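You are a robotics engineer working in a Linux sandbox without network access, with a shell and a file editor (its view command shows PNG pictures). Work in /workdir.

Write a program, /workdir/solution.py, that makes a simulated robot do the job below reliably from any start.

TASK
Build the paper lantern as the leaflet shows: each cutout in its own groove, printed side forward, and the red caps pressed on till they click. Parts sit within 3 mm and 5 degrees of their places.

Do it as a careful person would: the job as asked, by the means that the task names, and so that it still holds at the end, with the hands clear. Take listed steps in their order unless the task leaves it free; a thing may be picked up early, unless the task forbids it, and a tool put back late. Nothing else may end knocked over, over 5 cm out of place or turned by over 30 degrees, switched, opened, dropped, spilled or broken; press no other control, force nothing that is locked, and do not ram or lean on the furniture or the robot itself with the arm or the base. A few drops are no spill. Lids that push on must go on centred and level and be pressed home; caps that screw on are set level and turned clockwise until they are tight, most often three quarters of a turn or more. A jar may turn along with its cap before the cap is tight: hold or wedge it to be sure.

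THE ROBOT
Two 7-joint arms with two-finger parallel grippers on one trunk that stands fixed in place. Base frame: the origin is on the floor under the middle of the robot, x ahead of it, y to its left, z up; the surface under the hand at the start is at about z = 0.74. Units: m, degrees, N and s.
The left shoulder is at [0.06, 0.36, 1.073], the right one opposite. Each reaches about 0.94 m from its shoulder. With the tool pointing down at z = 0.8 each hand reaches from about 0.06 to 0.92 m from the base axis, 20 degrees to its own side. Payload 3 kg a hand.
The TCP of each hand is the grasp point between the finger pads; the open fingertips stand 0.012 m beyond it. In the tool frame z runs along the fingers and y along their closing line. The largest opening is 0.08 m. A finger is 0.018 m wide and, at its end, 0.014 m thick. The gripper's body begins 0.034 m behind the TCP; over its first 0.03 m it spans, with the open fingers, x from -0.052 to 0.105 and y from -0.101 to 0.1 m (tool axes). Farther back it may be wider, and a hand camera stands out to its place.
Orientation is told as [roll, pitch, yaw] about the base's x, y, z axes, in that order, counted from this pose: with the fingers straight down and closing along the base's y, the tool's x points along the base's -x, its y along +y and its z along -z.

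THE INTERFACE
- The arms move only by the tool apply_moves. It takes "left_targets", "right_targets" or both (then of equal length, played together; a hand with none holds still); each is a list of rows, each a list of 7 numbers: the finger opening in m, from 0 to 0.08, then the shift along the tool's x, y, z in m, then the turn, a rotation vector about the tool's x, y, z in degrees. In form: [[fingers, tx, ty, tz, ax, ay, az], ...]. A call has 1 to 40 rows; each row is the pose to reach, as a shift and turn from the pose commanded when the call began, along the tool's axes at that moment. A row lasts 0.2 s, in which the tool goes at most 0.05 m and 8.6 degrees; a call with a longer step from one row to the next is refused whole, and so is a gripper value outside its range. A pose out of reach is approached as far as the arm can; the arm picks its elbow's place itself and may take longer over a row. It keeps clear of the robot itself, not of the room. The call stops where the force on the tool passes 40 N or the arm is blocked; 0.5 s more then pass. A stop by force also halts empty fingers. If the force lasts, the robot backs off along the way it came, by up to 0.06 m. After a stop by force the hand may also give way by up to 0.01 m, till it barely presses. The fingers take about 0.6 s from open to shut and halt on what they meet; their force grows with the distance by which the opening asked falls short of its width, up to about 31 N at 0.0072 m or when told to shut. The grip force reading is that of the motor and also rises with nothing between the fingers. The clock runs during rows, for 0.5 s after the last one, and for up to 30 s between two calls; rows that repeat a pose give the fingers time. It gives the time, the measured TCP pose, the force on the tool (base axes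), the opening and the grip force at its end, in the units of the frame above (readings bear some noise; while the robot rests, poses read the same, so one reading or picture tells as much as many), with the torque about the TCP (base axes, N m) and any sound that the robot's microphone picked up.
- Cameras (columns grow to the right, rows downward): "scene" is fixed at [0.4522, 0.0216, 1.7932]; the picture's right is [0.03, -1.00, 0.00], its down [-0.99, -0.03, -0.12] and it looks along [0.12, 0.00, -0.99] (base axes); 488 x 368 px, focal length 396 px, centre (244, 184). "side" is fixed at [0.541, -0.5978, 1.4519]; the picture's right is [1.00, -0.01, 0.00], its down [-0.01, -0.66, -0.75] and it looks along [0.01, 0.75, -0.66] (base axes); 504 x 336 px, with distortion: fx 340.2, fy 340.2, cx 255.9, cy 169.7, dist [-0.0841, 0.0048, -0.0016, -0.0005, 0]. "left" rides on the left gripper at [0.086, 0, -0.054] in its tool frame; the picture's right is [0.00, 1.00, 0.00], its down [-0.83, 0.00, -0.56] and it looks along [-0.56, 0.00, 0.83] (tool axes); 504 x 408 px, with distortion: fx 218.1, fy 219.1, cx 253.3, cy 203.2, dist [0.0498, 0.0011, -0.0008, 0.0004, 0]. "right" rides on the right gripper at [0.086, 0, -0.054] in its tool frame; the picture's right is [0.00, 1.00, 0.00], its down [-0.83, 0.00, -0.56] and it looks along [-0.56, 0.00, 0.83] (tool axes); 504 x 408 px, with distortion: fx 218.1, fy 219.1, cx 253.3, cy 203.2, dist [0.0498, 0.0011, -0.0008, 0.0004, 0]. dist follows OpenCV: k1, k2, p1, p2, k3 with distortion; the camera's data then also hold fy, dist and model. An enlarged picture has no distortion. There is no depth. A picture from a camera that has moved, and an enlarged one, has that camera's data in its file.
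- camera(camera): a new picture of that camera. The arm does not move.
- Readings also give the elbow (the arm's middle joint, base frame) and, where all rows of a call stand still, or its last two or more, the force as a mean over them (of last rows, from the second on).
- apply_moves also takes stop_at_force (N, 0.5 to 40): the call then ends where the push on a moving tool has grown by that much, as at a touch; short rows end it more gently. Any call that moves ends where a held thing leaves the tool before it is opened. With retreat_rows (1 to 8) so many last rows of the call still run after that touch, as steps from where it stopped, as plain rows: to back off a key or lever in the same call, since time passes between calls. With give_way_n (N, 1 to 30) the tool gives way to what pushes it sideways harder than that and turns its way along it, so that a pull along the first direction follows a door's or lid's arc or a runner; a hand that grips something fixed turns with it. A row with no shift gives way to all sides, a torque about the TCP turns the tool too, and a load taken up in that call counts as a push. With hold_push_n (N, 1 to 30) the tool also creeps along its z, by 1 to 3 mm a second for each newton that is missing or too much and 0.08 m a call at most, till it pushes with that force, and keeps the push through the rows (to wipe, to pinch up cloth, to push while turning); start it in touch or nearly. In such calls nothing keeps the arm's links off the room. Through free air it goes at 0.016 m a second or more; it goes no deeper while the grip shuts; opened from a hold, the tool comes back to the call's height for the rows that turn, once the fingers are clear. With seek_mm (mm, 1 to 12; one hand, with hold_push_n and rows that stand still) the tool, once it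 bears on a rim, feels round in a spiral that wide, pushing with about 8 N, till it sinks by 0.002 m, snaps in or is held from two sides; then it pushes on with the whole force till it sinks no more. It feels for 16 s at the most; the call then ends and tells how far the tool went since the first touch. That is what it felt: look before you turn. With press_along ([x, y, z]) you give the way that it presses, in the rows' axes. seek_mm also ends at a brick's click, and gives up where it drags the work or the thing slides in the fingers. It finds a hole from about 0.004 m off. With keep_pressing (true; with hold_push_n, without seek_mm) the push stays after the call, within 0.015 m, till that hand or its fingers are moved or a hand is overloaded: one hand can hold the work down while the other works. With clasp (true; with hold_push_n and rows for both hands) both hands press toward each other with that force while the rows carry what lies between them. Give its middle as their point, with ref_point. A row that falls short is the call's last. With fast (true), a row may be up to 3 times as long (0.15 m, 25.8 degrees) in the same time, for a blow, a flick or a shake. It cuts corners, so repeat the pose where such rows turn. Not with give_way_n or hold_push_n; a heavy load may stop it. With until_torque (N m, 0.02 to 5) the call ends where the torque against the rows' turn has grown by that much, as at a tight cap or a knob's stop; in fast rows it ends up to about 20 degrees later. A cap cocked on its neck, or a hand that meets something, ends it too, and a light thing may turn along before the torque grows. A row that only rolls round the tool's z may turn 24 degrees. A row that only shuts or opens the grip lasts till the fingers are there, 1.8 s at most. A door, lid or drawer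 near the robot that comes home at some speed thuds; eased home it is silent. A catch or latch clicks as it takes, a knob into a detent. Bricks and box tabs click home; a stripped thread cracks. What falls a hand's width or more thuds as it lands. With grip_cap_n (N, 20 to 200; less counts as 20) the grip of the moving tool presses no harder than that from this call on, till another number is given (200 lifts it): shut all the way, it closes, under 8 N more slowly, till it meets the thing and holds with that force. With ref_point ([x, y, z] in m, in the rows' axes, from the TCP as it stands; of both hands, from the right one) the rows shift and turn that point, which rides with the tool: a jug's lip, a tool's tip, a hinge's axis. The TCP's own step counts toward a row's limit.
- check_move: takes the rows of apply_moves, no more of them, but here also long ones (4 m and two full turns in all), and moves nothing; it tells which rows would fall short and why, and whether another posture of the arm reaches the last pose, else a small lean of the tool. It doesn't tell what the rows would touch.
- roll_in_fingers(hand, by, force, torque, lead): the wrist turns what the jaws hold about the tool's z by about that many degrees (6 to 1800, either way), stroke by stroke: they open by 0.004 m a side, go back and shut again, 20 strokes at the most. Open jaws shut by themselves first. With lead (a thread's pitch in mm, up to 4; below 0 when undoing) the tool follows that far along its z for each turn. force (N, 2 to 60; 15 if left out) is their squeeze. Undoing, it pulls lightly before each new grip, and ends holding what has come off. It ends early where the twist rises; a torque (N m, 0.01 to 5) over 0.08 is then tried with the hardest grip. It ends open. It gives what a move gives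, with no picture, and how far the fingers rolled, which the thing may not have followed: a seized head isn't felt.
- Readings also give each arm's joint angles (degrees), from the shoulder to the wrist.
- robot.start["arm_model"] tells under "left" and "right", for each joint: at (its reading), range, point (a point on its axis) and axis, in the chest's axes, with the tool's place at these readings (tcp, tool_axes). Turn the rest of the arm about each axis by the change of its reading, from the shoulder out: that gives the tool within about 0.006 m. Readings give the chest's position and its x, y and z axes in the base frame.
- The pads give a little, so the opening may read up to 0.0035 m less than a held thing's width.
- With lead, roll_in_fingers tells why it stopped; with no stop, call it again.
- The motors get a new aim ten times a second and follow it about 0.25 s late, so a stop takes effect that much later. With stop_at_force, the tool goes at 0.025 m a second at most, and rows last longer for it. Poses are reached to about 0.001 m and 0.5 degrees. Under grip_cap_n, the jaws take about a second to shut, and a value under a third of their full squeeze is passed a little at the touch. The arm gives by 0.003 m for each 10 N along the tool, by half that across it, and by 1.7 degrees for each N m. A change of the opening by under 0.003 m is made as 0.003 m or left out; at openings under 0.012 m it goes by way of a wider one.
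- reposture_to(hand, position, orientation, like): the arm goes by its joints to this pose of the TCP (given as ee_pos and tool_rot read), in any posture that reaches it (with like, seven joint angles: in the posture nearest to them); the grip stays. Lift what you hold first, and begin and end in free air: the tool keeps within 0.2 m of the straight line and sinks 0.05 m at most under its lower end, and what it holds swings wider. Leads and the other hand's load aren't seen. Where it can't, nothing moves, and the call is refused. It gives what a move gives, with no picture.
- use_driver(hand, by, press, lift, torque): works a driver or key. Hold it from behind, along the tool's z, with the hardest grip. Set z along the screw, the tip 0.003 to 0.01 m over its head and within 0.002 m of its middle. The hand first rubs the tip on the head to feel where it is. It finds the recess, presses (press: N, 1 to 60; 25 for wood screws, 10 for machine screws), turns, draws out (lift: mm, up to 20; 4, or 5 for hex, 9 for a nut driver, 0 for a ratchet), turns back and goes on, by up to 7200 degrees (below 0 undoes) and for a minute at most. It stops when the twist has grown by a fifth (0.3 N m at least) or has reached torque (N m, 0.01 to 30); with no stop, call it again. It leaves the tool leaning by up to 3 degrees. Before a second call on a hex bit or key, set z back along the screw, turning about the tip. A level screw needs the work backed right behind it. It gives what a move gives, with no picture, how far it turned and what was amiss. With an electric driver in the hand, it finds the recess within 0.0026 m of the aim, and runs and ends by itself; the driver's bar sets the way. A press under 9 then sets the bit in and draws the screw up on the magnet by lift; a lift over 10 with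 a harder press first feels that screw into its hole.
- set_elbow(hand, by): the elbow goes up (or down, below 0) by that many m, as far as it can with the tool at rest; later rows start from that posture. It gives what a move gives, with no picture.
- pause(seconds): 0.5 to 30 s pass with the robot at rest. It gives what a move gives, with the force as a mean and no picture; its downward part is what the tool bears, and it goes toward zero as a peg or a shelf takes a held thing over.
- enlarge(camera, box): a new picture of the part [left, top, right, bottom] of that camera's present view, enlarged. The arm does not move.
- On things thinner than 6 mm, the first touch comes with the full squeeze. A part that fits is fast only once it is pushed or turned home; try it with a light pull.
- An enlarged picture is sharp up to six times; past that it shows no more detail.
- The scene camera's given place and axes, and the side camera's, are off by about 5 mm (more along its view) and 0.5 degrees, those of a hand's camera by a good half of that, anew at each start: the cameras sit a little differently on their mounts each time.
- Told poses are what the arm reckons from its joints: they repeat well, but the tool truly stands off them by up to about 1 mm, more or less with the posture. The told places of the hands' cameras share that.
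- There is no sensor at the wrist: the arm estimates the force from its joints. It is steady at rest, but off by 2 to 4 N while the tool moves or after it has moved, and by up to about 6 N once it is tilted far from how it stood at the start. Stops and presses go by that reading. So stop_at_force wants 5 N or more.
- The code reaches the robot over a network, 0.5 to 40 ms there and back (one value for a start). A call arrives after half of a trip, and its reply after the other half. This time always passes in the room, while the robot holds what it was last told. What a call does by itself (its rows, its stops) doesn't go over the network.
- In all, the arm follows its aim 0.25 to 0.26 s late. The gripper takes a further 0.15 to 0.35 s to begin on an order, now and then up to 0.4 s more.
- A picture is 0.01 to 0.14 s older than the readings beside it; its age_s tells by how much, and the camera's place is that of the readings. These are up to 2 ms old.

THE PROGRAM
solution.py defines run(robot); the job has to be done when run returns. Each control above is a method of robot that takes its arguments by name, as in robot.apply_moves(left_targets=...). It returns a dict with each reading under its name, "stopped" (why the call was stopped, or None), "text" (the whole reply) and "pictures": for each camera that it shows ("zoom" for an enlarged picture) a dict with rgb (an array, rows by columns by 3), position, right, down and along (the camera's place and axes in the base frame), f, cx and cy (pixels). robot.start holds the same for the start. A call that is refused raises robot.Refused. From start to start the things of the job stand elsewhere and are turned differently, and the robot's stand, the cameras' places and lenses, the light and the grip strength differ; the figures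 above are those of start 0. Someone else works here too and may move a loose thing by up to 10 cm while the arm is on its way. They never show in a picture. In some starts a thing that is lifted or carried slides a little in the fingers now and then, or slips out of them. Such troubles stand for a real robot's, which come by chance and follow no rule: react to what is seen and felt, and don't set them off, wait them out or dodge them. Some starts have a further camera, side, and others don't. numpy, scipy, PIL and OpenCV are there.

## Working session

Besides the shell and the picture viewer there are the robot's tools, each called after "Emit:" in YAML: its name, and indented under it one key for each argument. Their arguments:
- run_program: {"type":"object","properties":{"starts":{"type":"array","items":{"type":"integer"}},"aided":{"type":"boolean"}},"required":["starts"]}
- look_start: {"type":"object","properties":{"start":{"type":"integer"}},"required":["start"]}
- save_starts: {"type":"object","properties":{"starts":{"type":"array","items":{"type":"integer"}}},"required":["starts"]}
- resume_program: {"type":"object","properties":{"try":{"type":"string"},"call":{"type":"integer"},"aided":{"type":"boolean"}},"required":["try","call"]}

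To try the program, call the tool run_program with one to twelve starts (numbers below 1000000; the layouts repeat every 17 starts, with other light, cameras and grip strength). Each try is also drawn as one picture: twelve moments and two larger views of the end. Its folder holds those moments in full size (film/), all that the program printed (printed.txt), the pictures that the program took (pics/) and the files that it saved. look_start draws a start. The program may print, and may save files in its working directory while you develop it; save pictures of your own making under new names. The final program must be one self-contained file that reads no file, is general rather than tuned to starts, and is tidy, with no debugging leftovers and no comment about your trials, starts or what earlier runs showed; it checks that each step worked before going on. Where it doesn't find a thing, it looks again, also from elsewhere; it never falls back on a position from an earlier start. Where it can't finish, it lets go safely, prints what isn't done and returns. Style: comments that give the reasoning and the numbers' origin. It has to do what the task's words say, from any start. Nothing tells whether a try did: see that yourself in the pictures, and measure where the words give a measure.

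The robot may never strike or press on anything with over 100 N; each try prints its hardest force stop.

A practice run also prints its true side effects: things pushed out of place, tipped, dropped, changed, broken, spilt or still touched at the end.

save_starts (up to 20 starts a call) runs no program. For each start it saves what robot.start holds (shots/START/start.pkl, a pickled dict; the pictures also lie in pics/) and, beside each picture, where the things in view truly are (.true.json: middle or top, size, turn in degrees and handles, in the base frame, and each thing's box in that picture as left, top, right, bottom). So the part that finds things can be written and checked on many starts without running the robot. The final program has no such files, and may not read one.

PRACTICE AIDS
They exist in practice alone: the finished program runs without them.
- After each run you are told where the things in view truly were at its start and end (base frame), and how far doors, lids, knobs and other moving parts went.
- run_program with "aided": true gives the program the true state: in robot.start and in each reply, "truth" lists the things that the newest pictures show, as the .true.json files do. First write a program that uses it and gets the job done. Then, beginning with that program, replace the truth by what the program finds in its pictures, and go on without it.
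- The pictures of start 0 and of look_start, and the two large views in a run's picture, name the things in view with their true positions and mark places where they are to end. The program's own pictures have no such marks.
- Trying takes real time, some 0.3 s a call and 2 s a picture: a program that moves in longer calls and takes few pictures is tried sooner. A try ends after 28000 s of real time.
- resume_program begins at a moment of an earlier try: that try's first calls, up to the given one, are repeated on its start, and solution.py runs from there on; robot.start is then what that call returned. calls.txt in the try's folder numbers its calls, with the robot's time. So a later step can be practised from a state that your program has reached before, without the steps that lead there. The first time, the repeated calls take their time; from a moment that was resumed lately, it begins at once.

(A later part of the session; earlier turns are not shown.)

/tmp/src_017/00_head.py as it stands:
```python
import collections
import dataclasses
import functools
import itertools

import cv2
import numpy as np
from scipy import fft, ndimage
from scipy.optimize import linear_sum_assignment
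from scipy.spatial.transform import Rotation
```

```bash
cd /workdir; wc -l src/*; cat src/00_head.py src/10_geometry.py src/20_parts.py
```

```text
    13 src/00_head.py
   217 src/10_geometry.py
   122 src/20_parts.py
   231 src/30_vision.py
    56 src/35_search.py
   243 src/40_arm.py
   114 src/45_kinds.py
   125 src/47_colour.py
   138 src/50_bench.py
   263 src/55_finder.py
   144 src/58_planner.py
   387 src/60_builder.py
  2053 total
import collections
import contextlib
import dataclasses
import functools
import itertools

import cv2
import numpy as np
from scipy import fft, ndimage
from scipy.optimize import linear_sum_assignment
from scipy.spatial.transform import Rotation


# ----------------------------------------------------------------------------------------------
# Poses: 4 x 4 matrices, metres and degrees
# ----------------------------------------------------------------------------------------------

MM = 0.001
UP = np.array([0.0, 0.0, 1.0])
FINGERS_DOWN = np.diag([-1.0, 1.0, -1.0])    # the tool's axes at roll = pitch = yaw = 0


def pose(position=(0, 0, 0), rotation=None):
    T = np.eye(4)
    T[:3, 3] = position
    if rotation is not None:
        T[:3, :3] = rotation
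    return T


def turn(rotvec):
    """Rotation matrix of a rotation vector in degrees."""
    return cv2.Rodrigues(np.radians(np.asarray(rotvec, float)))[0]


def turns_about(rotations, pivots):
    """Poses that make these rotations about these points."""
    poses = np.tile(np.eye(4), (len(rotations), 1, 1))
    poses[:, :3, :3], poses[:, :3, 3] = rotations.as_matrix(), pivots - rotations.apply(pivots)
    return poses


def rotvec(R):
    return Rotation.from_matrix(R[:3, :3]).as_rotvec(degrees=True)


def inverse(T):
    return pose(-T[:3, :3].T @ T[:3, 3], T[:3, :3].T)


def apply(T, points):
    return np.asarray(points) @ T[:3, :3].T + T[:3, 3]


def shifted(T, shift):
    """T moved along the base's axes."""
    return pose(T[:3, 3] + shift, T[:3, :3])


def backed(T, distance):
    """The tool's pose drawn back along its fingers."""
    return T @ pose((0, 0, -distance))


def upright(x, y, z, yaw=0.0):
    return pose((x, y, z), turn((0, 0, yaw)))


def heading(T):
    """Direction of a pose's x axis, seen from above."""
    return np.degrees(np.arctan2(T[1, 0], T[0, 0]))


def angle_between(a, b):
    return np.degrees(np.arctan2(np.linalg.norm(np.cross(a, b)), np.dot(a, b)))


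def gap(A, B):
    """Distance and angle between two poses."""
    return np.linalg.norm(A[:3, 3] - B[:3, 3]), np.linalg.norm(rotvec(A[:3, :3].T @ B[:3, :3]))


def unit(v):
    v = np.asarray(v, float)
    return v / np.maximum(np.linalg.norm(v, axis=-1, keepdims=True), 1e-12)


def wrap(angle):
    return (angle + 180.0) % 360.0 - 180.0


def swing(a, b):
    """The smallest rotation that takes direction a to direction b."""
    return turn(unit(np.cross(a, b)) * angle_between(a, b))


# ----------------------------------------------------------------------------------------------
# Shapes: unions of convex solids. They give the edges to look for, what hides what, and clearance
# ----------------------------------------------------------------------------------------------

class Solid:
    """A convex solid, lofted through loops of equally many corners (mm)."""

    def __init__(self, loops, drawn=True):
        V = np.asarray(loops, float) * MM
        rings, n = V.shape[:2]
        self.loops, self.corners, self.drawn = V, V.reshape(-1, 3), drawn
        middle = self.corners.mean(0)
        nxt = np.roll(V, -1, axis=1)
        sides = np.cross(nxt[1:] - V[:-1], V[1:] - nxt[:-1]).reshape(-1, 3)
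        ends = [np.cross(loop, np.roll(loop, -1, axis=0)).sum(0) for loop in (V[0], V[-1])]
        self.normals = unit(np.vstack([sides] + ends))
        on_face = np.vstack([V[:-1].reshape(-1, 3), V[0, 0], V[-1, 0]])
        self.normals *= np.sign(np.sum(self.normals * (on_face - middle), 1))[:, None]
        self.offsets = np.sum(self.normals * on_face, 1)
        self.middle, self.radius = middle, np.linalg.norm(self.corners - middle, axis=1).max()
        # Each edge: its two corners and the two faces that meet in it.
        bottom, top = (rings - 1) * n, (rings - 1) * n + 1
        edges = []
        for r in range(rings):
            for i in range(n):
                edges.append((r * n + i, r * n + (i + 1) % n,
                              (r - 1) * n + i if r else bottom, r * n + i if r < rings - 1 else top))
                if r < rings - 1:
                    edges.append((r * n + i, (r + 1) * n + i, r * n + (i - 1) % n, r * n + i))
        self.edges = np.array(edges)

    def outside(self, points):
        """How far outside each point lies (a lower bound; negative inside)."""
        return (points @ self.normals.T - self.offsets).max(-1)

    def skin(self, spacing):
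        """Points all over the surface, at most so far apart."""
        V = self.loops
        hubs = [np.tile(loop.mean(0), (len(loop), 1)) for loop in (V[0], V[-1])]
        points = []
        for low, high in zip([hubs[0], *V], [*V, hubs[1]]):
            for t in np.linspace(0, 1, int(np.linalg.norm(high - low, axis=1).max() / spacing) + 2):
                loop = low + t * (high - low)
                for a, b in zip(loop, np.roll(loop, -1, axis=0)):
                    points.append(np.linspace(a, b, int(np.linalg.norm(b - a) / spacing) + 1, endpoint=False))
        return np.vstack(points)

    def entry(self, eye, points, grow):
        """After which part of the way from the eye to each point the solid, grown by so much, begins; 1 if never."""
        rays = points - eye
        t = np.clip((rays @ (self.middle - eye)) / np.sum(rays * rays, 1), 0, 1)
        near = np.linalg.norm(eye + t[:, None] * rays - self.middle, axis=1) < self.radius + 2 * abs(grow)
        room = self.offsets + grow - self.normals @ eye
        speed = rays[near] @ self.normals.T
        speed[np.abs(speed) < 1e-12] = 1e-12
        t = room / speed
        enter = np.where(speed < 0, t, 0).max(1)
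        leave = np.where(speed > 0, t, 1).min(1)
        way = np.ones(len(points))
        way[near] = np.where(enter < leave, enter, 1)
        return way


def rectangle(x0, x1, y0, y1, z):
    return [(x0, y0, z), (x1, y0, z), (x1, y1, z), (x0, y1, z)]


def box(x0, x1, y0, y1, z0, z1, drawn=True):
    return Solid([rectangle(x0, x1, y0, y1, z0), rectangle(x0, x1, y0, y1, z1)], drawn)


def lathe(profile, x=0.0, y=0.0, sides=32, drawn=True):
    """A solid of revolution about an upright axis; the profile lists (radius, height)."""
    a = np.arange(sides) * 2 * np.pi / sides
    return Solid([np.c_[x + r * np.cos(a), y + r * np.sin(a), np.full(sides, z)] for r, z in profile], drawn)


def circle(x, y, z, radius):
    """A level circle as a list of chords."""
    a = np.arange(33) * 2 * np.pi / 32
    points = np.c_[x + radius * np.cos(a), y + radius * np.sin(a), np.full(33, z)]
    return list(zip(points[:-1], points[1:]))


class Shape:
    """Solids, plus further lines (pairs of points, mm) such as the rims of holes. One that
    isn't `creased` has rounded edges, and only its silhouette shows sharply."""

    def __init__(self, solids=(), lines=(), creased=True):
        self.solids, self.lines, self.creased = list(solids), np.reshape(lines, (-1, 2, 3)), creased
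        parts = [(s.corners[s.edges[:, 0]], s.corners[s.edges[:, 1]],
                  s.normals[s.edges[:, 2]], s.normals[s.edges[:, 3]]) for s in solids if s.drawn]
        ends = self.lines * MM
        # Two opposite faces make a line a silhouette from wherever it is seen.
        parts.append((ends[:, 0], ends[:, 1], np.tile(UP, (len(ends), 1)), np.tile(-UP, (len(ends), 1))))
        self.a, self.b, self.n1, self.n2 = (np.vstack(p) for p in zip(*parts))
        self.sharp = creased & (np.sum(self.n1 * self.n2, 1) < np.cos(np.radians(40)))
        corners = np.vstack([s.corners for s in solids] + [self.a, self.b])
        self.bounds = np.array(list(itertools.product(*zip(corners.min(0), corners.max(0)))))

    def skin(self):
        return np.vstack([s.skin(4 * MM) for s in self.solids])

    def outside(self, points):
        return np.min([s.outside(points) for s in self.solids], 0)

    def entry(self, eye, points, grow):
        return functools.reduce(np.minimum, (s.entry(eye, points, grow) for s in self.solids), np.ones(len(points)))

    def hides(self, eye, points, grow):
        return self.entry(eye, points, grow) < 1

    def outline(self, eye, spacing):
        """Points on the creases and silhouettes that show from the eye: (points, edge numbers)."""
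        front1 = np.sum(self.n1 * (eye - self.a), 1) > 0
        front2 = np.sum(self.n2 * (eye - self.a), 1) > 0
        shown = np.flatnonzero((front1 != front2) | (front1 & self.sharp))
        a, b = self.a[shown], self.b[shown]
        seen_length = np.linalg.norm(np.cross(unit(a - eye), unit(b - eye)), axis=1)
        counts = np.clip(np.round(seen_length / spacing), 1, 80).astype(int)
        edge = np.repeat(shown, counts)
        along = np.concatenate([(np.arange(c) + 0.5) / c for c in counts])
        points = self.a[edge] + along[:, None] * (self.b[edge] - self.a[edge])
        # An edge that touches a neighbouring solid is a seam or a shadowed corner, no clean edge.
        touching = sum((s.outside(points) < 0.05 * MM for s in self.solids), np.zeros(len(points))) > 1
        keep = ~touching & ~self.hides(eye, points, -0.1 * MM)
        return points[keep], edge[keep]


def joined(pieces):
    """One shape made of several, each given as (shape, pose)."""
    return Shape([Solid(apply(T, s.loops) / MM, s.drawn) for shape, T in pieces for s in shape.solids],
                 np.vstack([apply(T, shape.lines * MM) / MM for shape, T in pieces]), pieces[0][0].creased)


# ----------------------------------------------------------------------------------------------
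# The kit and the hand. All sizes (mm) were measured in enlarged pictures taken from several sides
# ----------------------------------------------------------------------------------------------

TABLE = 0.74           # m, as the robot's description gives it
MAT_HEIGHT = 8.0

# The frame's axes: origin under the middle between the pins, x along the cards, y to the back.
FLOOR, RING_TOP, WALL_TOP, PIN_TOP = 14.0, 20.0, 118.9, 134.0
PIN_X, RING_X, RING_Y, GROOVE_PITCH = 83.0, 42.0, 88.0, 15.0
# A card's axes: origin in the middle of its lower edge, x along it, y to its unprinted back.
CARD_HEIGHT, CARD_HALF = 104.0, 75.0
STAND_FLOOR, STAND_TOP, SLOT_PITCH = 6.0, 31.7, 40.0
ROOF_PLATE = 7.0

# The leaflet's steps 3 to 9, which fill the grooves from the back to the front.
CARD_ORDER = ("diffuser", "star", "mountain", "forest", "village", "fir", "gate")

# The cutouts' windows as (x, z), seen from the printed side. The diffuser has none.
BAR_SIDE, BAR_TOP = 9, 14
WINDOWS = {
    "star": [(-66, 90), (-66, 14), (66, 14), (66, 90), (46, 90), (50, 81), (48, 74), (40, 74), (38, 81), (42, 90),
             (-6, 90), (-6, 81), (1, 79), (-2, 68), (-14, 68), (-17, 79), (-10, 81), (-10, 90)],
    "mountain": [(-66, 90), (-66, 51), (-32, 72), (-3, 51), (24, 68), (66, 48), (66, 90)],
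    "forest": [(-66, 90), (-66, 42), (-19, 38), (-12, 64), (-5, 37), (18, 38), (25, 63), (32, 39), (48, 42),
               (56, 72), (64, 43), (66, 43), (66, 90)],
    "village": [(-66, 90), (-66, 23), (-3, 27), (-3, 43), (8, 55), (19, 43), (19, 28), (34, 29), (34, 53), (42, 61),
                (50, 53), (50, 29), (66, 29), (66, 90)],
    "fir": [(-66, 90), (-66, 24), (-61, 24), (-46, 75), (-31, 21), (-22, 49), (-13, 18), (37, 15), (66, 19), (66, 90)],
    "gate": [(-37, 90), (-56, 82), (-66, 66), (-66, 13), (27, 13), (27, 22), (66, 22), (66, 66), (56, 82), (37, 90)],
}


def in_window(name, x, z):
    """How far (mm) a point of a card's plane lies inside its window; below 0 if it doesn't."""
    if name not in WINDOWS:
        return -np.inf
    return cv2.pointPolygonTest(np.array(WINDOWS[name], np.float32), (float(x), float(z)), True)


def rib(x0, x1, y0, y1, z0, z1, bevels, depth):
    """A post whose top is bevelled toward -y and +y, to lead a card in."""
    return Solid([rectangle(x0, x1, y0, y1, z0), rectangle(x0, x1, y0, y1, z1 - depth),
                  rectangle(x0, x1, y0 + bevels[0], y1 - bevels[1], z1)])


def frame_shape(ribs):
    solids, lines = [box(-92.7, 92.7, -56.9, 114.6, 0, FLOOR - 0.4)], []    # less its bevels
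    for s in (-1, 1):
        solids.append(box(s * 75.9, s * 89.7, -54.9, 54.9, FLOOR - 0.4, WALL_TOP))
        solids.append(lathe([(3, WALL_TOP), (3, 131.3), (1.8, PIN_TOP)], s * PIN_X, sides=16))
        lines += circle(s * RING_X, RING_Y, RING_TOP, 19.4) + circle(s * RING_X, RING_Y, RING_TOP, 22.55)
        for k in range(ribs):    # eight ribs leave seven grooves, 3.2 wide and 7.1 at the mouth
            y = (k - 3.5) * GROOVE_PITCH
            solids.append(rib(s * 70, s * 75.9, max(y - 5.9, -54.9), min(y + 5.9, 54.9), FLOOR - 0.4, WALL_TOP,
                              (1.95 * (k > 0), 1.95 * (k < 7)), 3.2))
    solids += [lathe([(22.5, FLOOR), (22.5, RING_TOP - 0.2)], s * RING_X, RING_Y, 12, False) for s in (-1, 1)]
    return Shape(solids, lines)


def roof_shape():
    solids = [box(s * 72.1, s * 93, -56.9, 56.9, 0, ROOF_PLATE) for s in (-1, 1)]
    solids += [box(-72.1, 72.1, s * 49.1, s * 56.9, 0, ROOF_PLATE) for s in (-1, 1)]
    solids += [box(-14.9, 14.9, -49.1, 49.1, 0, ROOF_PLATE), lathe([(13, ROOF_PLATE), (13, 28.3), (12.6, 30)])]
    return Shape(solids, circle(-PIN_X, 0, ROOF_PLATE, 3.8) + circle(PIN_X, 0, ROOF_PLATE, 3.8))


def slot_places(count):
    """Where a stand holds its cards, in its own axes (which are a card's)."""
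    return [pose((0, (k - (count - 1) / 2) * SLOT_PITCH * MM, STAND_FLOOR * MM)) for k in range(count)]


def stand_shape(count):
    """A plate with two rows of posts. The slots are 3.1 wide, and 5.8 at the mouth."""
    end = count * SLOT_PITCH / 2 - 4
    cuts = [-end] + [T[1, 3] / MM + d for T in slot_places(count) for d in (-1.55, 1.55)] + [end]
    posts = [rib(s * 47.9, s * 59.8, a, b, STAND_FLOOR, STAND_TOP, (1.35 * (a > -end), 1.35 * (b < end)), 2.7)
             for s in (-1, 1) for a, b in zip(cuts[::2], cuts[1::2])]
    return Shape([box(-59.8, 59.8, -end, end, 0, STAND_FLOOR)] + posts)


FRAME = frame_shape(8)
ROOF = roof_shape()
ROOFED_FRAME = joined([(frame_shape(0), np.eye(4)), (ROOF, pose((0, 0, WALL_TOP * MM)))])    # the ribs lie in shadow
STANDS = {count: stand_shape(count) for count in (3, 4)}
CARD = Shape([box(-CARD_HALF, CARD_HALF, -1.03, 1.03, 0, CARD_HEIGHT)])
TEALIGHT = Shape([lathe([(17.4, 0), (18.46, 1.1), (18.46, 19.7), (17.6, 20.5)]),
                  lathe([(2.6, 20.5), (4.4, 26.4), (3.15, 33.4), (0.7, 39.1)], sides=16)], creased=False)
CAP = Shape([lathe([(9, 0), (9, 14.1), (8, 16.3), (6.8, 18.3), (4.7, 19.5), (2, 20)], sides=24)])
MAT = Shape([box(-390, 390, -160, 160, 0, MAT_HEIGHT)])

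FINGERTIP = 12.0    # beyond the TCP


@functools.lru_cache(maxsize=None)
def gripper_shape(half):
    """Fingers (opened by `half` each) and palm: what the hand's own camera sees of it."""
    solids = [Solid([rectangle(-21, 21, -96, 96, -34), rectangle(-25, 25, -105, 105, -45),
                     rectangle(-27, 27, -105, 105, -126)], False)]
    for s in (-1, 1):
        def across(x, y0, y1, z):
            return rectangle(-x, x, s * (half + y0), s * (half + y1), z)
        solids += [Solid([across(9, 0, 14, FINGERTIP), across(9, 0, 14, -5.3)], False),
                   Solid([across(9, 7.5, 15.3, -5.3), across(10.5, 17.5, 26.5, -24)], False),
                   Solid([across(10.5, 10.5, 26.5, -23), across(10.5, 10.5, 26.5, -34)], False)]
    return Shape(solids)


# The rest of the hand: the box at its back, the camera with its stalk, and the flange.
HAND_REST = Shape([box(-54, -28, -17, 17, -83, -43), box(74, 114, -15, 15, -84, -46), box(20, 80, -6, 6, -98, -66),
                   lathe([(46, -110), (46, -90)], sides=12), lathe([(92, -160), (92, -108)], sides=12)])


def finger_marks(half):
    """Clean edges of the pads and fingers, which show where the camera truly sits on the hand."""
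    marks = [((8.9, 9.09, -3), (8.9, 9.09, 8)), ((8.9, 13.99, -3), (8.9, 13.99, 8)),
             ((7.5, 3, 10.82), (7.5, 11, 10.82)), ((-8.9, 2.5, -5.23), (-8.9, 6, -5.23)),
             ((-7, 7.81, -5.36), (7, 7.81, -5.36)), ((8.9, 2.5, -5.36), (8.9, 6, -5.36)),
             ((9, 16.14, -7), (10, 22.45, -18))]
    return Shape(lines=np.vstack([(np.array(marks) + (0, half, 0)) * (1, s, 1) for s in (-1, 1)]))
```

```bash
cd /workdir; cat src/40_arm.py src/45_kinds.py
```

```text
# ----------------------------------------------------------------------------------------------
# One arm: reach, moves, grip and camera
# ----------------------------------------------------------------------------------------------

# From robot.start["arm_model"]: shoulder to elbow, elbow to wrist, and the wrist's place,
# which is so far behind the TCP and so far off the tool's axis.
UPPER_ARM, FOREARM, WRIST_BEHIND, WRIST_ASIDE = 0.3266, 0.3928, 0.207, 0.088
FOLDED = 0.212    # from shoulder to wrist with the elbow at the end of its range
FOREARM_KINK = 12.1    # degrees between the forearm's roll axis and the line from elbow to wrist
WIDE_OPEN = 0.08


class Trouble(Exception):
    """A step didn't work and may be tried again. `lost` is the body that has to be found anew, if any."""

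    def __init__(self, message, lost=None):
        super().__init__(message)
        self.lost = lost


class Hand:
    def __init__(self, robot, side):
        self.robot, self.side = robot, side
        self.sign = 1 if side == "left" else -1
        model, self.lens = robot.start["arm_model"][side], robot.start["pictures"][side]
        self.shoulder = np.add(model["point"][0], robot.start["chest position"])
        self.roll_range = model["range"][6]
        self.mount = Body(None, MOUNT, (3, 3, 3, 0.4, 0.4, 0.4))    # the camera's stated error
        self.base = np.eye(4)    # brings this arm's told poses into line with the other's
        self.reply = robot.start
        self.opening = min(self.width, WIDE_OPEN)
        self.held, self.held_width, self.clicks = None, 0.0, 0
        self.offset = np.eye(4)    # from the readings to the poses that the pictures tell
        self.T = self.reading()
        self.sync(View(self.lens, self.mount))

    @property
    def width(self):
        return self.reply[self.side + "_width"]

    @property
    def wound_up(self):
        """Straight moves let the first and third joints creep against each other, till the elbow sticks out."""
        first, _, third = self.reply[self.side + "_joint angles"][:3]
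        return max(abs(first), abs(third)) > 85

    def reading(self):
        R = Rotation.from_euler("xyz", self.reply[self.side + "_tool_rot"], degrees=True).as_matrix()
        return pose(self.reply[self.side + "_ee_pos"] + self.offset[:3, 3], R @ FINGERS_DOWN @ self.offset[:3, :3])

    def sync(self, view):
        """Things are measured from the poses that the pictures tell, so bring the readings into line with those."""
        seen = view.carrier.T
        self.T = pose(self.T[:3, 3] + seen[:3, 3] - self.reading()[:3, 3], seen[:3, :3])
        self.offset = np.eye(4)
        told = self.reading()
        self.offset = pose(seen[:3, 3] - told[:3, 3], told[:3, :3].T @ seen[:3, :3])

    def spare_reach(self, T):
        """By how much (m) the arm could stretch further at this pose."""
        local = T[:3, :3].T @ (T[:3, 3] - self.shoulder) - (0, 0, WRIST_BEHIND)
        return UPPER_ARM + FOREARM - np.hypot(np.hypot(*local[:2]) - WRIST_ASIDE, local[2])

    def posture(self, T):
        """With the elbow up: the wrist's place, its bend, how far that is turned away from downward,
        and how far its roll is from an end (degrees)."""
        z = T[:3, 2]
        flange = T[:3, 3] - WRIST_BEHIND * z
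        forearm = flange - self.shoulder
        for _ in range(4):
            aside = unit(forearm - z * (forearm @ z))
            wrist = flange - WRIST_ASIDE * aside
            line = wrist - self.shoulder
            span = np.linalg.norm(line)
            cosine = (span ** 2 + FOREARM ** 2 - UPPER_ARM ** 2) / (2 * span * FOREARM)
            dip = np.arccos(np.clip(cosine, -1, 1)) + np.radians(FOREARM_KINK)
            line /= span
            forearm = np.cos(dip) * line - np.sin(dip) * unit(UP - line * line[2])
        roll = self.sign * np.degrees(np.arctan2(-aside @ T[:3, 1], -aside @ T[:3, 0]))
        low, high = self.roll_range
        swivel = angle_between(np.cross(forearm, z), np.cross(UP, line))
        return wrist, angle_between(forearm, z), swivel, (high - low) / 2 - abs(wrap(roll - (low + high) / 2))

    def strain(self, T):
        """A cost that grows as the arm nears full stretch, the end of a joint or a straight wrist."""
        spare = self.spare_reach(T) / MM
        if spare < 1.5:
            return np.inf
        wrist, bend, swivel, roll = self.posture(T)
        if roll < 4 or not 12 < bend < 165 or swivel > 125 or np.linalg.norm(wrist - self.shoulder) < FOLDED + 0.03:
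            return np.inf
        near_ends = max(0, 30 - roll) + max(0, 30 - bend) + max(0, swivel - 90)
        return 0.2 * max(0, 20 - spare) + 0.1 * near_ends + (165 - roll) / 200

    def within_reach(self, T, spare=1 * MM):
        """The pose, drawn in level toward the shoulder if the arm is too short for it."""
        for _ in range(4):
            lack = spare - self.spare_reach(T)
            if lack > 0:
                T = shifted(T, lack * unit((self.shoulder - T[:3, 3]) * (1, 1, 0)))
        return T

    def twist(self, T):
        """The tool's turn about its own axis, counted so that it never wraps within the wrist's range."""
        level = swing(T[:3, 2], -UP) @ T[:3, :3] @ FINGERS_DOWN
        toward = T[:3, 3] - self.shoulder
        middle = np.degrees(np.arctan2(toward[1], toward[0])) + self.sign * np.mean(self.roll_range)
        return middle + wrap(heading(level) - middle)

    def line(self, A, B, step=0.04):
        """Poses from A (left out) to B: a straight line, turning the way that the wrist can."""
        (ta, tb), za = (self.twist(A), self.twist(B)), A[:3, 2]
        if gap(A, B)[1] < 20:
            tb = ta + wrap(tb - ta)
        lean = rotvec(swing(za, B[:3, 2]))
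        count = int(max(gap(A, B)[0] / step, (abs(tb - ta) + 1.5 * np.linalg.norm(lean)) / 8)) + 1
        return [pose(A[:3, 3] + t * (B[:3, 3] - A[:3, 3]),
                     swing(-UP, turn(t * lean) @ za) @ turn((0, 0, ta + t * (tb - ta))) @ FINGERS_DOWN)
                for t in np.arange(1, count + 1) / count]

    def play(self, poses, **options):
        """One call of apply_moves. False if it was stopped or fell short."""
        back = inverse(self.T)
        rows = [[float(v) for v in (self.opening, *(back @ T)[:3, 3], *rotvec(back @ T))] for T in poses]
        try:
            self.reply = self.robot.apply_moves(**{self.side + "_targets": rows}, **options)
        except self.robot.Refused as refusal:
            raise Trouble(f"a move was refused ({refusal})")
        arrived = not self.reply["stopped"] and "out of reach" not in self.reply["text"]
        self.clicks += any(sound in str(self.reply.get("heard")) for sound in ("snap", "click"))
        # Each call misses its aim by a fresh 0.3 mm or so, while the next one's rows count from the aim.
        # So after a short move the aim is the better guess of where they start, after a long one the reading.
        miss = poses[-1][:3, 3] - self.reading()[:3, 3]
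        trust = max(0.0, 0.75 - gap(self.T, poses[-1])[0] / 0.2) * (arrived and np.linalg.norm(miss) < 2 * MM)
        self.T = shifted(self.reading(), trust * miss)
        self.check_load()
        return arrived

    def reposture(self, T, like):
        """Go to the pose by the joints, into the posture nearest to these angles. False if the arm can't."""
        orientation = Rotation.from_matrix(T[:3, :3] @ FINGERS_DOWN).as_euler("xyz", degrees=True)
        try:
            self.reply = self.robot.reposture_to(hand=self.side, position=T[:3, 3].tolist(),
                                                 orientation=orientation.tolist(), like=[float(a) for a in like])
        except self.robot.Refused:
            return False
        self.T = self.reading()
        self.check_load()
        return not self.reply["stopped"]

    def check_load(self):
        if self.held and (self.width < self.held_width / 2 - 1 * MM or "left the tool" in self.reply["text"]):
            part = self.forget_load()
            raise Trouble(f"the {part.name} slipped out of the fingers", part)

    def forget_load(self):
        part, self.held = self.held, None
        part.T, part.hand = self.T @ part.T, None
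        return part

    def move(self, *goals, step=0.04, rest=0, **options):
        """Go straight from goal to goal and rest at the last for so many rows. False if it didn't get there."""
        way = [T for A, B in zip((self.T, *goals), goals) for T in self.line(A, B, step)]
        poses = [self.within_reach(T) for T in way + way[-1:] * rest]
        # 20 rows turn by 160 degrees at most.
        size = 20 if max(gap(self.T, T)[1] for T in goals) > 20 or len(poses) > 40 else 40
        return all(self.play(poses[i:i + size], **options) for i in range(0, len(poses), size))

    def set_opening(self, opening, **options):
        self.opening = opening
        self.play([self.T], **options)

    def bodies(self):
        """The hand as the other one has to see it."""
        return [Body(gripper_shape(round(self.width / 2 / MM)), self.reading()), Body(HAND_REST, self.reading())]

    def look(self, points=None, margin=12):
        """A picture from where the hand is, enlarged to just hold these points (base frame)."""
        lens = self.lens
        size = np.array(lens["rgb"].shape[1::-1], float)
        low, high = np.zeros(2), size
        if points is not None:
            local = apply(inverse(self.T @ self.mount.T), points)
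            flat = np.clip(local[:, :2] / np.maximum(local[:, 2:], 0.01), -1.3, 1.3)
            flat *= 1 + lens.get("dist", [0])[0] * np.sum(flat ** 2, 1, keepdims=True)
            pixels = np.clip(flat * lens["f"] + (lens["cx"], lens["cy"]), 0, size)
            # Past six times, enlarging adds no detail.
            part = size * np.clip(np.max((np.ptp(pixels, axis=0) + 2 * margin) / size), 1 / 6, 1)
            low = np.clip((pixels.min(0) + pixels.max(0) - part) / 2, 0, size - part)
            high = low + part
        reply = self.robot.enlarge(camera=self.side, box=[int(round(v)) for v in (*low, *high)])
        gripper = Body(gripper_shape(round(self.width / 2 / MM * 4) / 4), np.eye(4), hand=self)
        view = View(reply["pictures"]["zoom"], self.mount, [gripper] + [self.held] * bool(self.held))
        view.carrier.T = self.base @ view.carrier.T
        self.sync(view)
        return view


class Room:
    """A map of how high things stand. Nothing on the table overhangs, so where a hand is clear of
    this map, so is its way straight up."""

    CELL, CORNER, CELLS = 2 * MM, np.array([0.0, -0.8]), (650, 850)
    MARGINS = (2, 4, 8, 14)    # mm

    def __init__(self, bodies, table):
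        heights = np.full(self.CELLS, table, np.float32)
        pieces = [apply(body.T, solid.corners) for body in bodies for solid in body.shape.solids]
        for corners in sorted(pieces, key=lambda c: c[:, 2].max()):
            cells = np.round((corners[:, 1::-1] - self.CORNER[::-1]) / self.CELL * 16).astype(np.int32)
            cv2.fillConvexPoly(heights, cv2.convexHull(cells), float(corners[:, 2].max()), shift=4)
        self.grown = [cv2.dilate(heights, cv2.getStructuringElement(cv2.MORPH_ELLIPSE, (m + 1, m + 1)))
                      for m in self.MARGINS]

    def heights(self, points, grown=0):
        cells = np.clip(np.round((points[:, :2] - self.CORNER) / self.CELL).astype(int), 0, np.array(self.CELLS) - 1)
        return self.grown[grown][cells[:, 0], cells[:, 1]]

    def margin(self, points, loose):
        """The widest of the margins (mm) that the points keep. Those not `loose` (fingertips)
        are meant to come close to what is under them."""
        kept = 0
        for i, margin in enumerate(self.MARGINS):
            if np.any(points[:, 2] - np.where(loose, margin, 0.5) * MM < self.heights(points, i)):
                break
            kept = margin
        return kept

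    def clearance(self, hand, T, opening):
        """The margin that a hand, with its wrist, keeps at a pose."""
        own = hand_skin(round(opening / 2 / MM))
        points = np.vstack([apply(T, own), hand.posture(T)[0] + WRIST_BALL])
        return self.margin(points, np.r_[own[:, 2] < 0, np.ones(len(WRIST_BALL), bool)])


WRIST_BALL = lathe([(25, -68), (55, -45), (72, 0)], sides=16).skin(8 * MM)


@functools.lru_cache(maxsize=None)
def hand_skin(half):
    return np.vstack([gripper_shape(half).skin, HAND_REST.skin])

# ----------------------------------------------------------------------------------------------
# How each kind of part is held
# ----------------------------------------------------------------------------------------------

def tool_at(x, z, spin, lean):
    """The tool's pose in a part's axes. It leans about its closing line; above 0 lifts the camera."""
    return pose((x * MM, 0, z * MM), turn((0, 0, spin)) @ FINGERS_DOWN @ turn((0, lean, 0)))


def tip_depth(lean):
    """How far (mm) the lowest corner of a fingertip, which is 18 wide, lies under the TCP."""
    return FINGERTIP * np.cos(np.radians(lean)) + 9 * abs(np.sin(np.radians(lean)))


def spins(step):
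    return [(upright(0, 0, 0, a), 0.0) for a in range(0, 360, step)]


@dataclasses.dataclass(eq=False)
class Kind:
    shape: Shape
    width: float        # mm between the pads
    room: float         # mm more than that are opened to take it
    grips: list         # (tool's pose in the part's axes, cost)
    turns: list         # (pose, cost): how else the part may be thought to stand when it is taken
    entry: float        # mm above its seat at which it meets the frame
    slack: tuple        # how far a close look may correct its pose (see Body)


def card_grips():
    """By the top bar, the TCP 3 mm under the edge. The camera lies in the card's plane and sees
    its lower corner only from beyond its end, so the hand goes toward one end."""
    grips = []
    for side, offset, lean in itertools.product((0, 180), (15, 25, 35, 45, 55, 0, -15, -30, -45), spread(24, 8)):
        G = upright(0, 0, 0, side) @ tool_at(-offset, CARD_HEIGHT - 15 + tip_depth(lean), 0, lean)
        blind = abs((G @ MOUNT)[0, 3]) < (CARD_HALF + 15) * MM
        grips.append((G, 0.08 * abs(offset - 15) + 0.15 * abs(lean) + 12 * blind))
    return grips


# A card can rock by 2.5 degrees in its stand's slot. Taking it rocked gains 5 mm of reach a degree.
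ROCKED = [(pose(rotation=turn((a, 0, 0))), 0.8 * abs(a)) for a in (0, -1.2, 1.2, -2.4, 2.4)]
CARDS = Kind(CARD, 2.06, 20, card_grips(), ROCKED, WALL_TOP - FLOOR, (2, 2, 1, 1.5, 0.5, 1))
# The fingertips stay 2.5 mm above a ring's rim, 2 mm above the roof's plate, 2.5 mm above a cap's foot.
TEALIGHTS = Kind(TEALIGHT, 36.9, 14, [(tool_at(0, 8.5 + tip_depth(a), 0, a), 0.1 * abs(a)) for a in spread(32, 8)],
                 spins(10), RING_TOP - FLOOR, (2, 2, 2, 5, 5, 0.01))
ROOFS = Kind(ROOF, 26, 16, [(tool_at(0, 9 + tip_depth(a), spin, a), 0.2 * abs(a) + 3 * abs(np.cos(np.radians(spin))))
                            for a in spread(16, 8) for spin in range(0, 180, 15)],
             spins(180), PIN_TOP - WALL_TOP, (2, 2, 2, 2, 2, 2))
CAPS = Kind(CAP, 18, 12, [(tool_at(0, 2.5 + tip_depth(a), 0, a), 0.3 * abs(a)) for a in spread(24, 6)],
            spins(10), PIN_TOP - WALL_TOP - ROOF_PLATE, (2, 2, 1, 1, 1, 0.01))


def odd_card_grips(name):
    """For a card that lies anyhow: by its faces anywhere round its rim, or across a bar with one finger
    in its window. A bar is taken with the fingertips flush with its far face, as it may lie on something."""
    rim = [((x, 0, z), (0, 0, inward)) for x in spread(60, 20) for z, inward in ((0, 1), (CARD_HEIGHT, -1))]
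    rim += [((s * CARD_HALF, 0, z), (-s, 0, 0)) for z in np.arange(15, 91, 12.5) for s in (-1, 1)]
    grips = []
    for (edge, inward), s in itertools.product(np.array(rim), (-1, 1)):
        normal = np.array([0, s, 0])
        toward = pose(edge * MM, np.column_stack([np.cross(normal, inward), normal, inward]))
        for lean in spread(45, 15):
            grips.append((toward @ pose((0, 0, (15 - tip_depth(lean)) * MM), turn((0, lean, 0))), 0.03 * abs(lean), 2.06))
        depths = [in_window(name, *(edge + d * inward)[::2]) for d in range(40)]
        bar = next((d for d in range(26) if depths[d] >= 0), None)
        if bar and depths[bar + 13] > 11:    # the finger, opened by 6, fits into the window
            for closing, lean in itertools.product((inward, -inward), spread(45, 15)):
                onto = pose((edge + bar / 2 * inward) * MM, np.column_stack([np.cross(closing, normal), closing, normal]))
                grips.append((onto @ pose((0, 0, -tip_depth(lean) * MM), turn((0, lean, 0))), 2 + 0.2 * abs(lean), bar))
    return [(G, cost, width) for G, cost, width in grips
            if HAND_REST.outside(apply(inverse(G), CARD.skin)).min() > 5 * MM
            and gripper_shape(0).solids[0].outside(apply(inverse(G), CARD.skin)).min() > 3 * MM]


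def odd_round_grips(kind):
    """Across a tealight or cap from any side. To stand it up again, the hand can lean by 50 degrees with
    the camera up or by 25 with it down; what lean is left over costs."""
    return [(tool_at(0, 10, spin, lean) @ pose((x * MM, 0, -back * MM)),
             0.02 * abs(lean) + 0.2 * max(0, lean - 50, -lean - 25) + 0.3 * abs(x) + 0.2 * back, kind.width)
            for spin in range(0, 360, 10) for lean in range(-105, 121, 15) for x in (-6, 0, 6) for back in (0, 4, 8)]


class Part(Body):
    """A thing to be built in. `seat` is its pose in the frame's axes once it is; `slot` is a card's pose
    in the axes of its `stand` till it is taken; `rested_at` is where it was taken from."""

    def __init__(self, kind, T, name):
        super().__init__(kind.shape, T, kind.slack, name=name)
        self.kind, self.seat, self.stand, self.slot = kind, None, None, None
        self.rested_at = T
        self.shown = self.clicked = self.odd_grip = False

    def odd_grips(self):
        """(Tool's pose, cost, width in mm) of grips that won't do for setting it in, but for getting hold of it."""
        if self.kind is ROOFS:
            return [(spin @ G, cost, ROOFS.width) for G, cost in ROOFS.grips for spin, _ in ROOFS.turns]
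        return odd_card_grips(self.name) if self.kind is CARDS else odd_round_grips(self.kind)

    def patches(self):
        """Points spread evenly over its surface, and their normals."""
        if self.shape is CARD:
            cells = itertools.product(spread(72.7, 4.55), (-1, 1), np.arange(2.3, CARD_HEIGHT, 4.52))
            points = np.array([(x, y, z) for x, y, z in cells if in_window(self.name, x, z) < 0])
            return points * MM, points * (0, 1, 0)
        spacing = np.ptp(self.shape.bounds, axis=0).max() / 16
        points = np.vstack([s.skin(spacing / 3) for s in self.shape.solids])
        points = points[np.unique(np.round(points / spacing), axis=0, return_index=True)[1]]
        steps = np.eye(3) * 0.2 * MM
        slopes = np.stack([self.shape.outside(points + d) - self.shape.outside(points - d) for d in steps], 1) / (0.4 * MM)
        bare = np.linalg.norm(slopes, axis=1) > 0.6    # not where two of its solids meet
        return points[bare], unit(slopes[bare])
```

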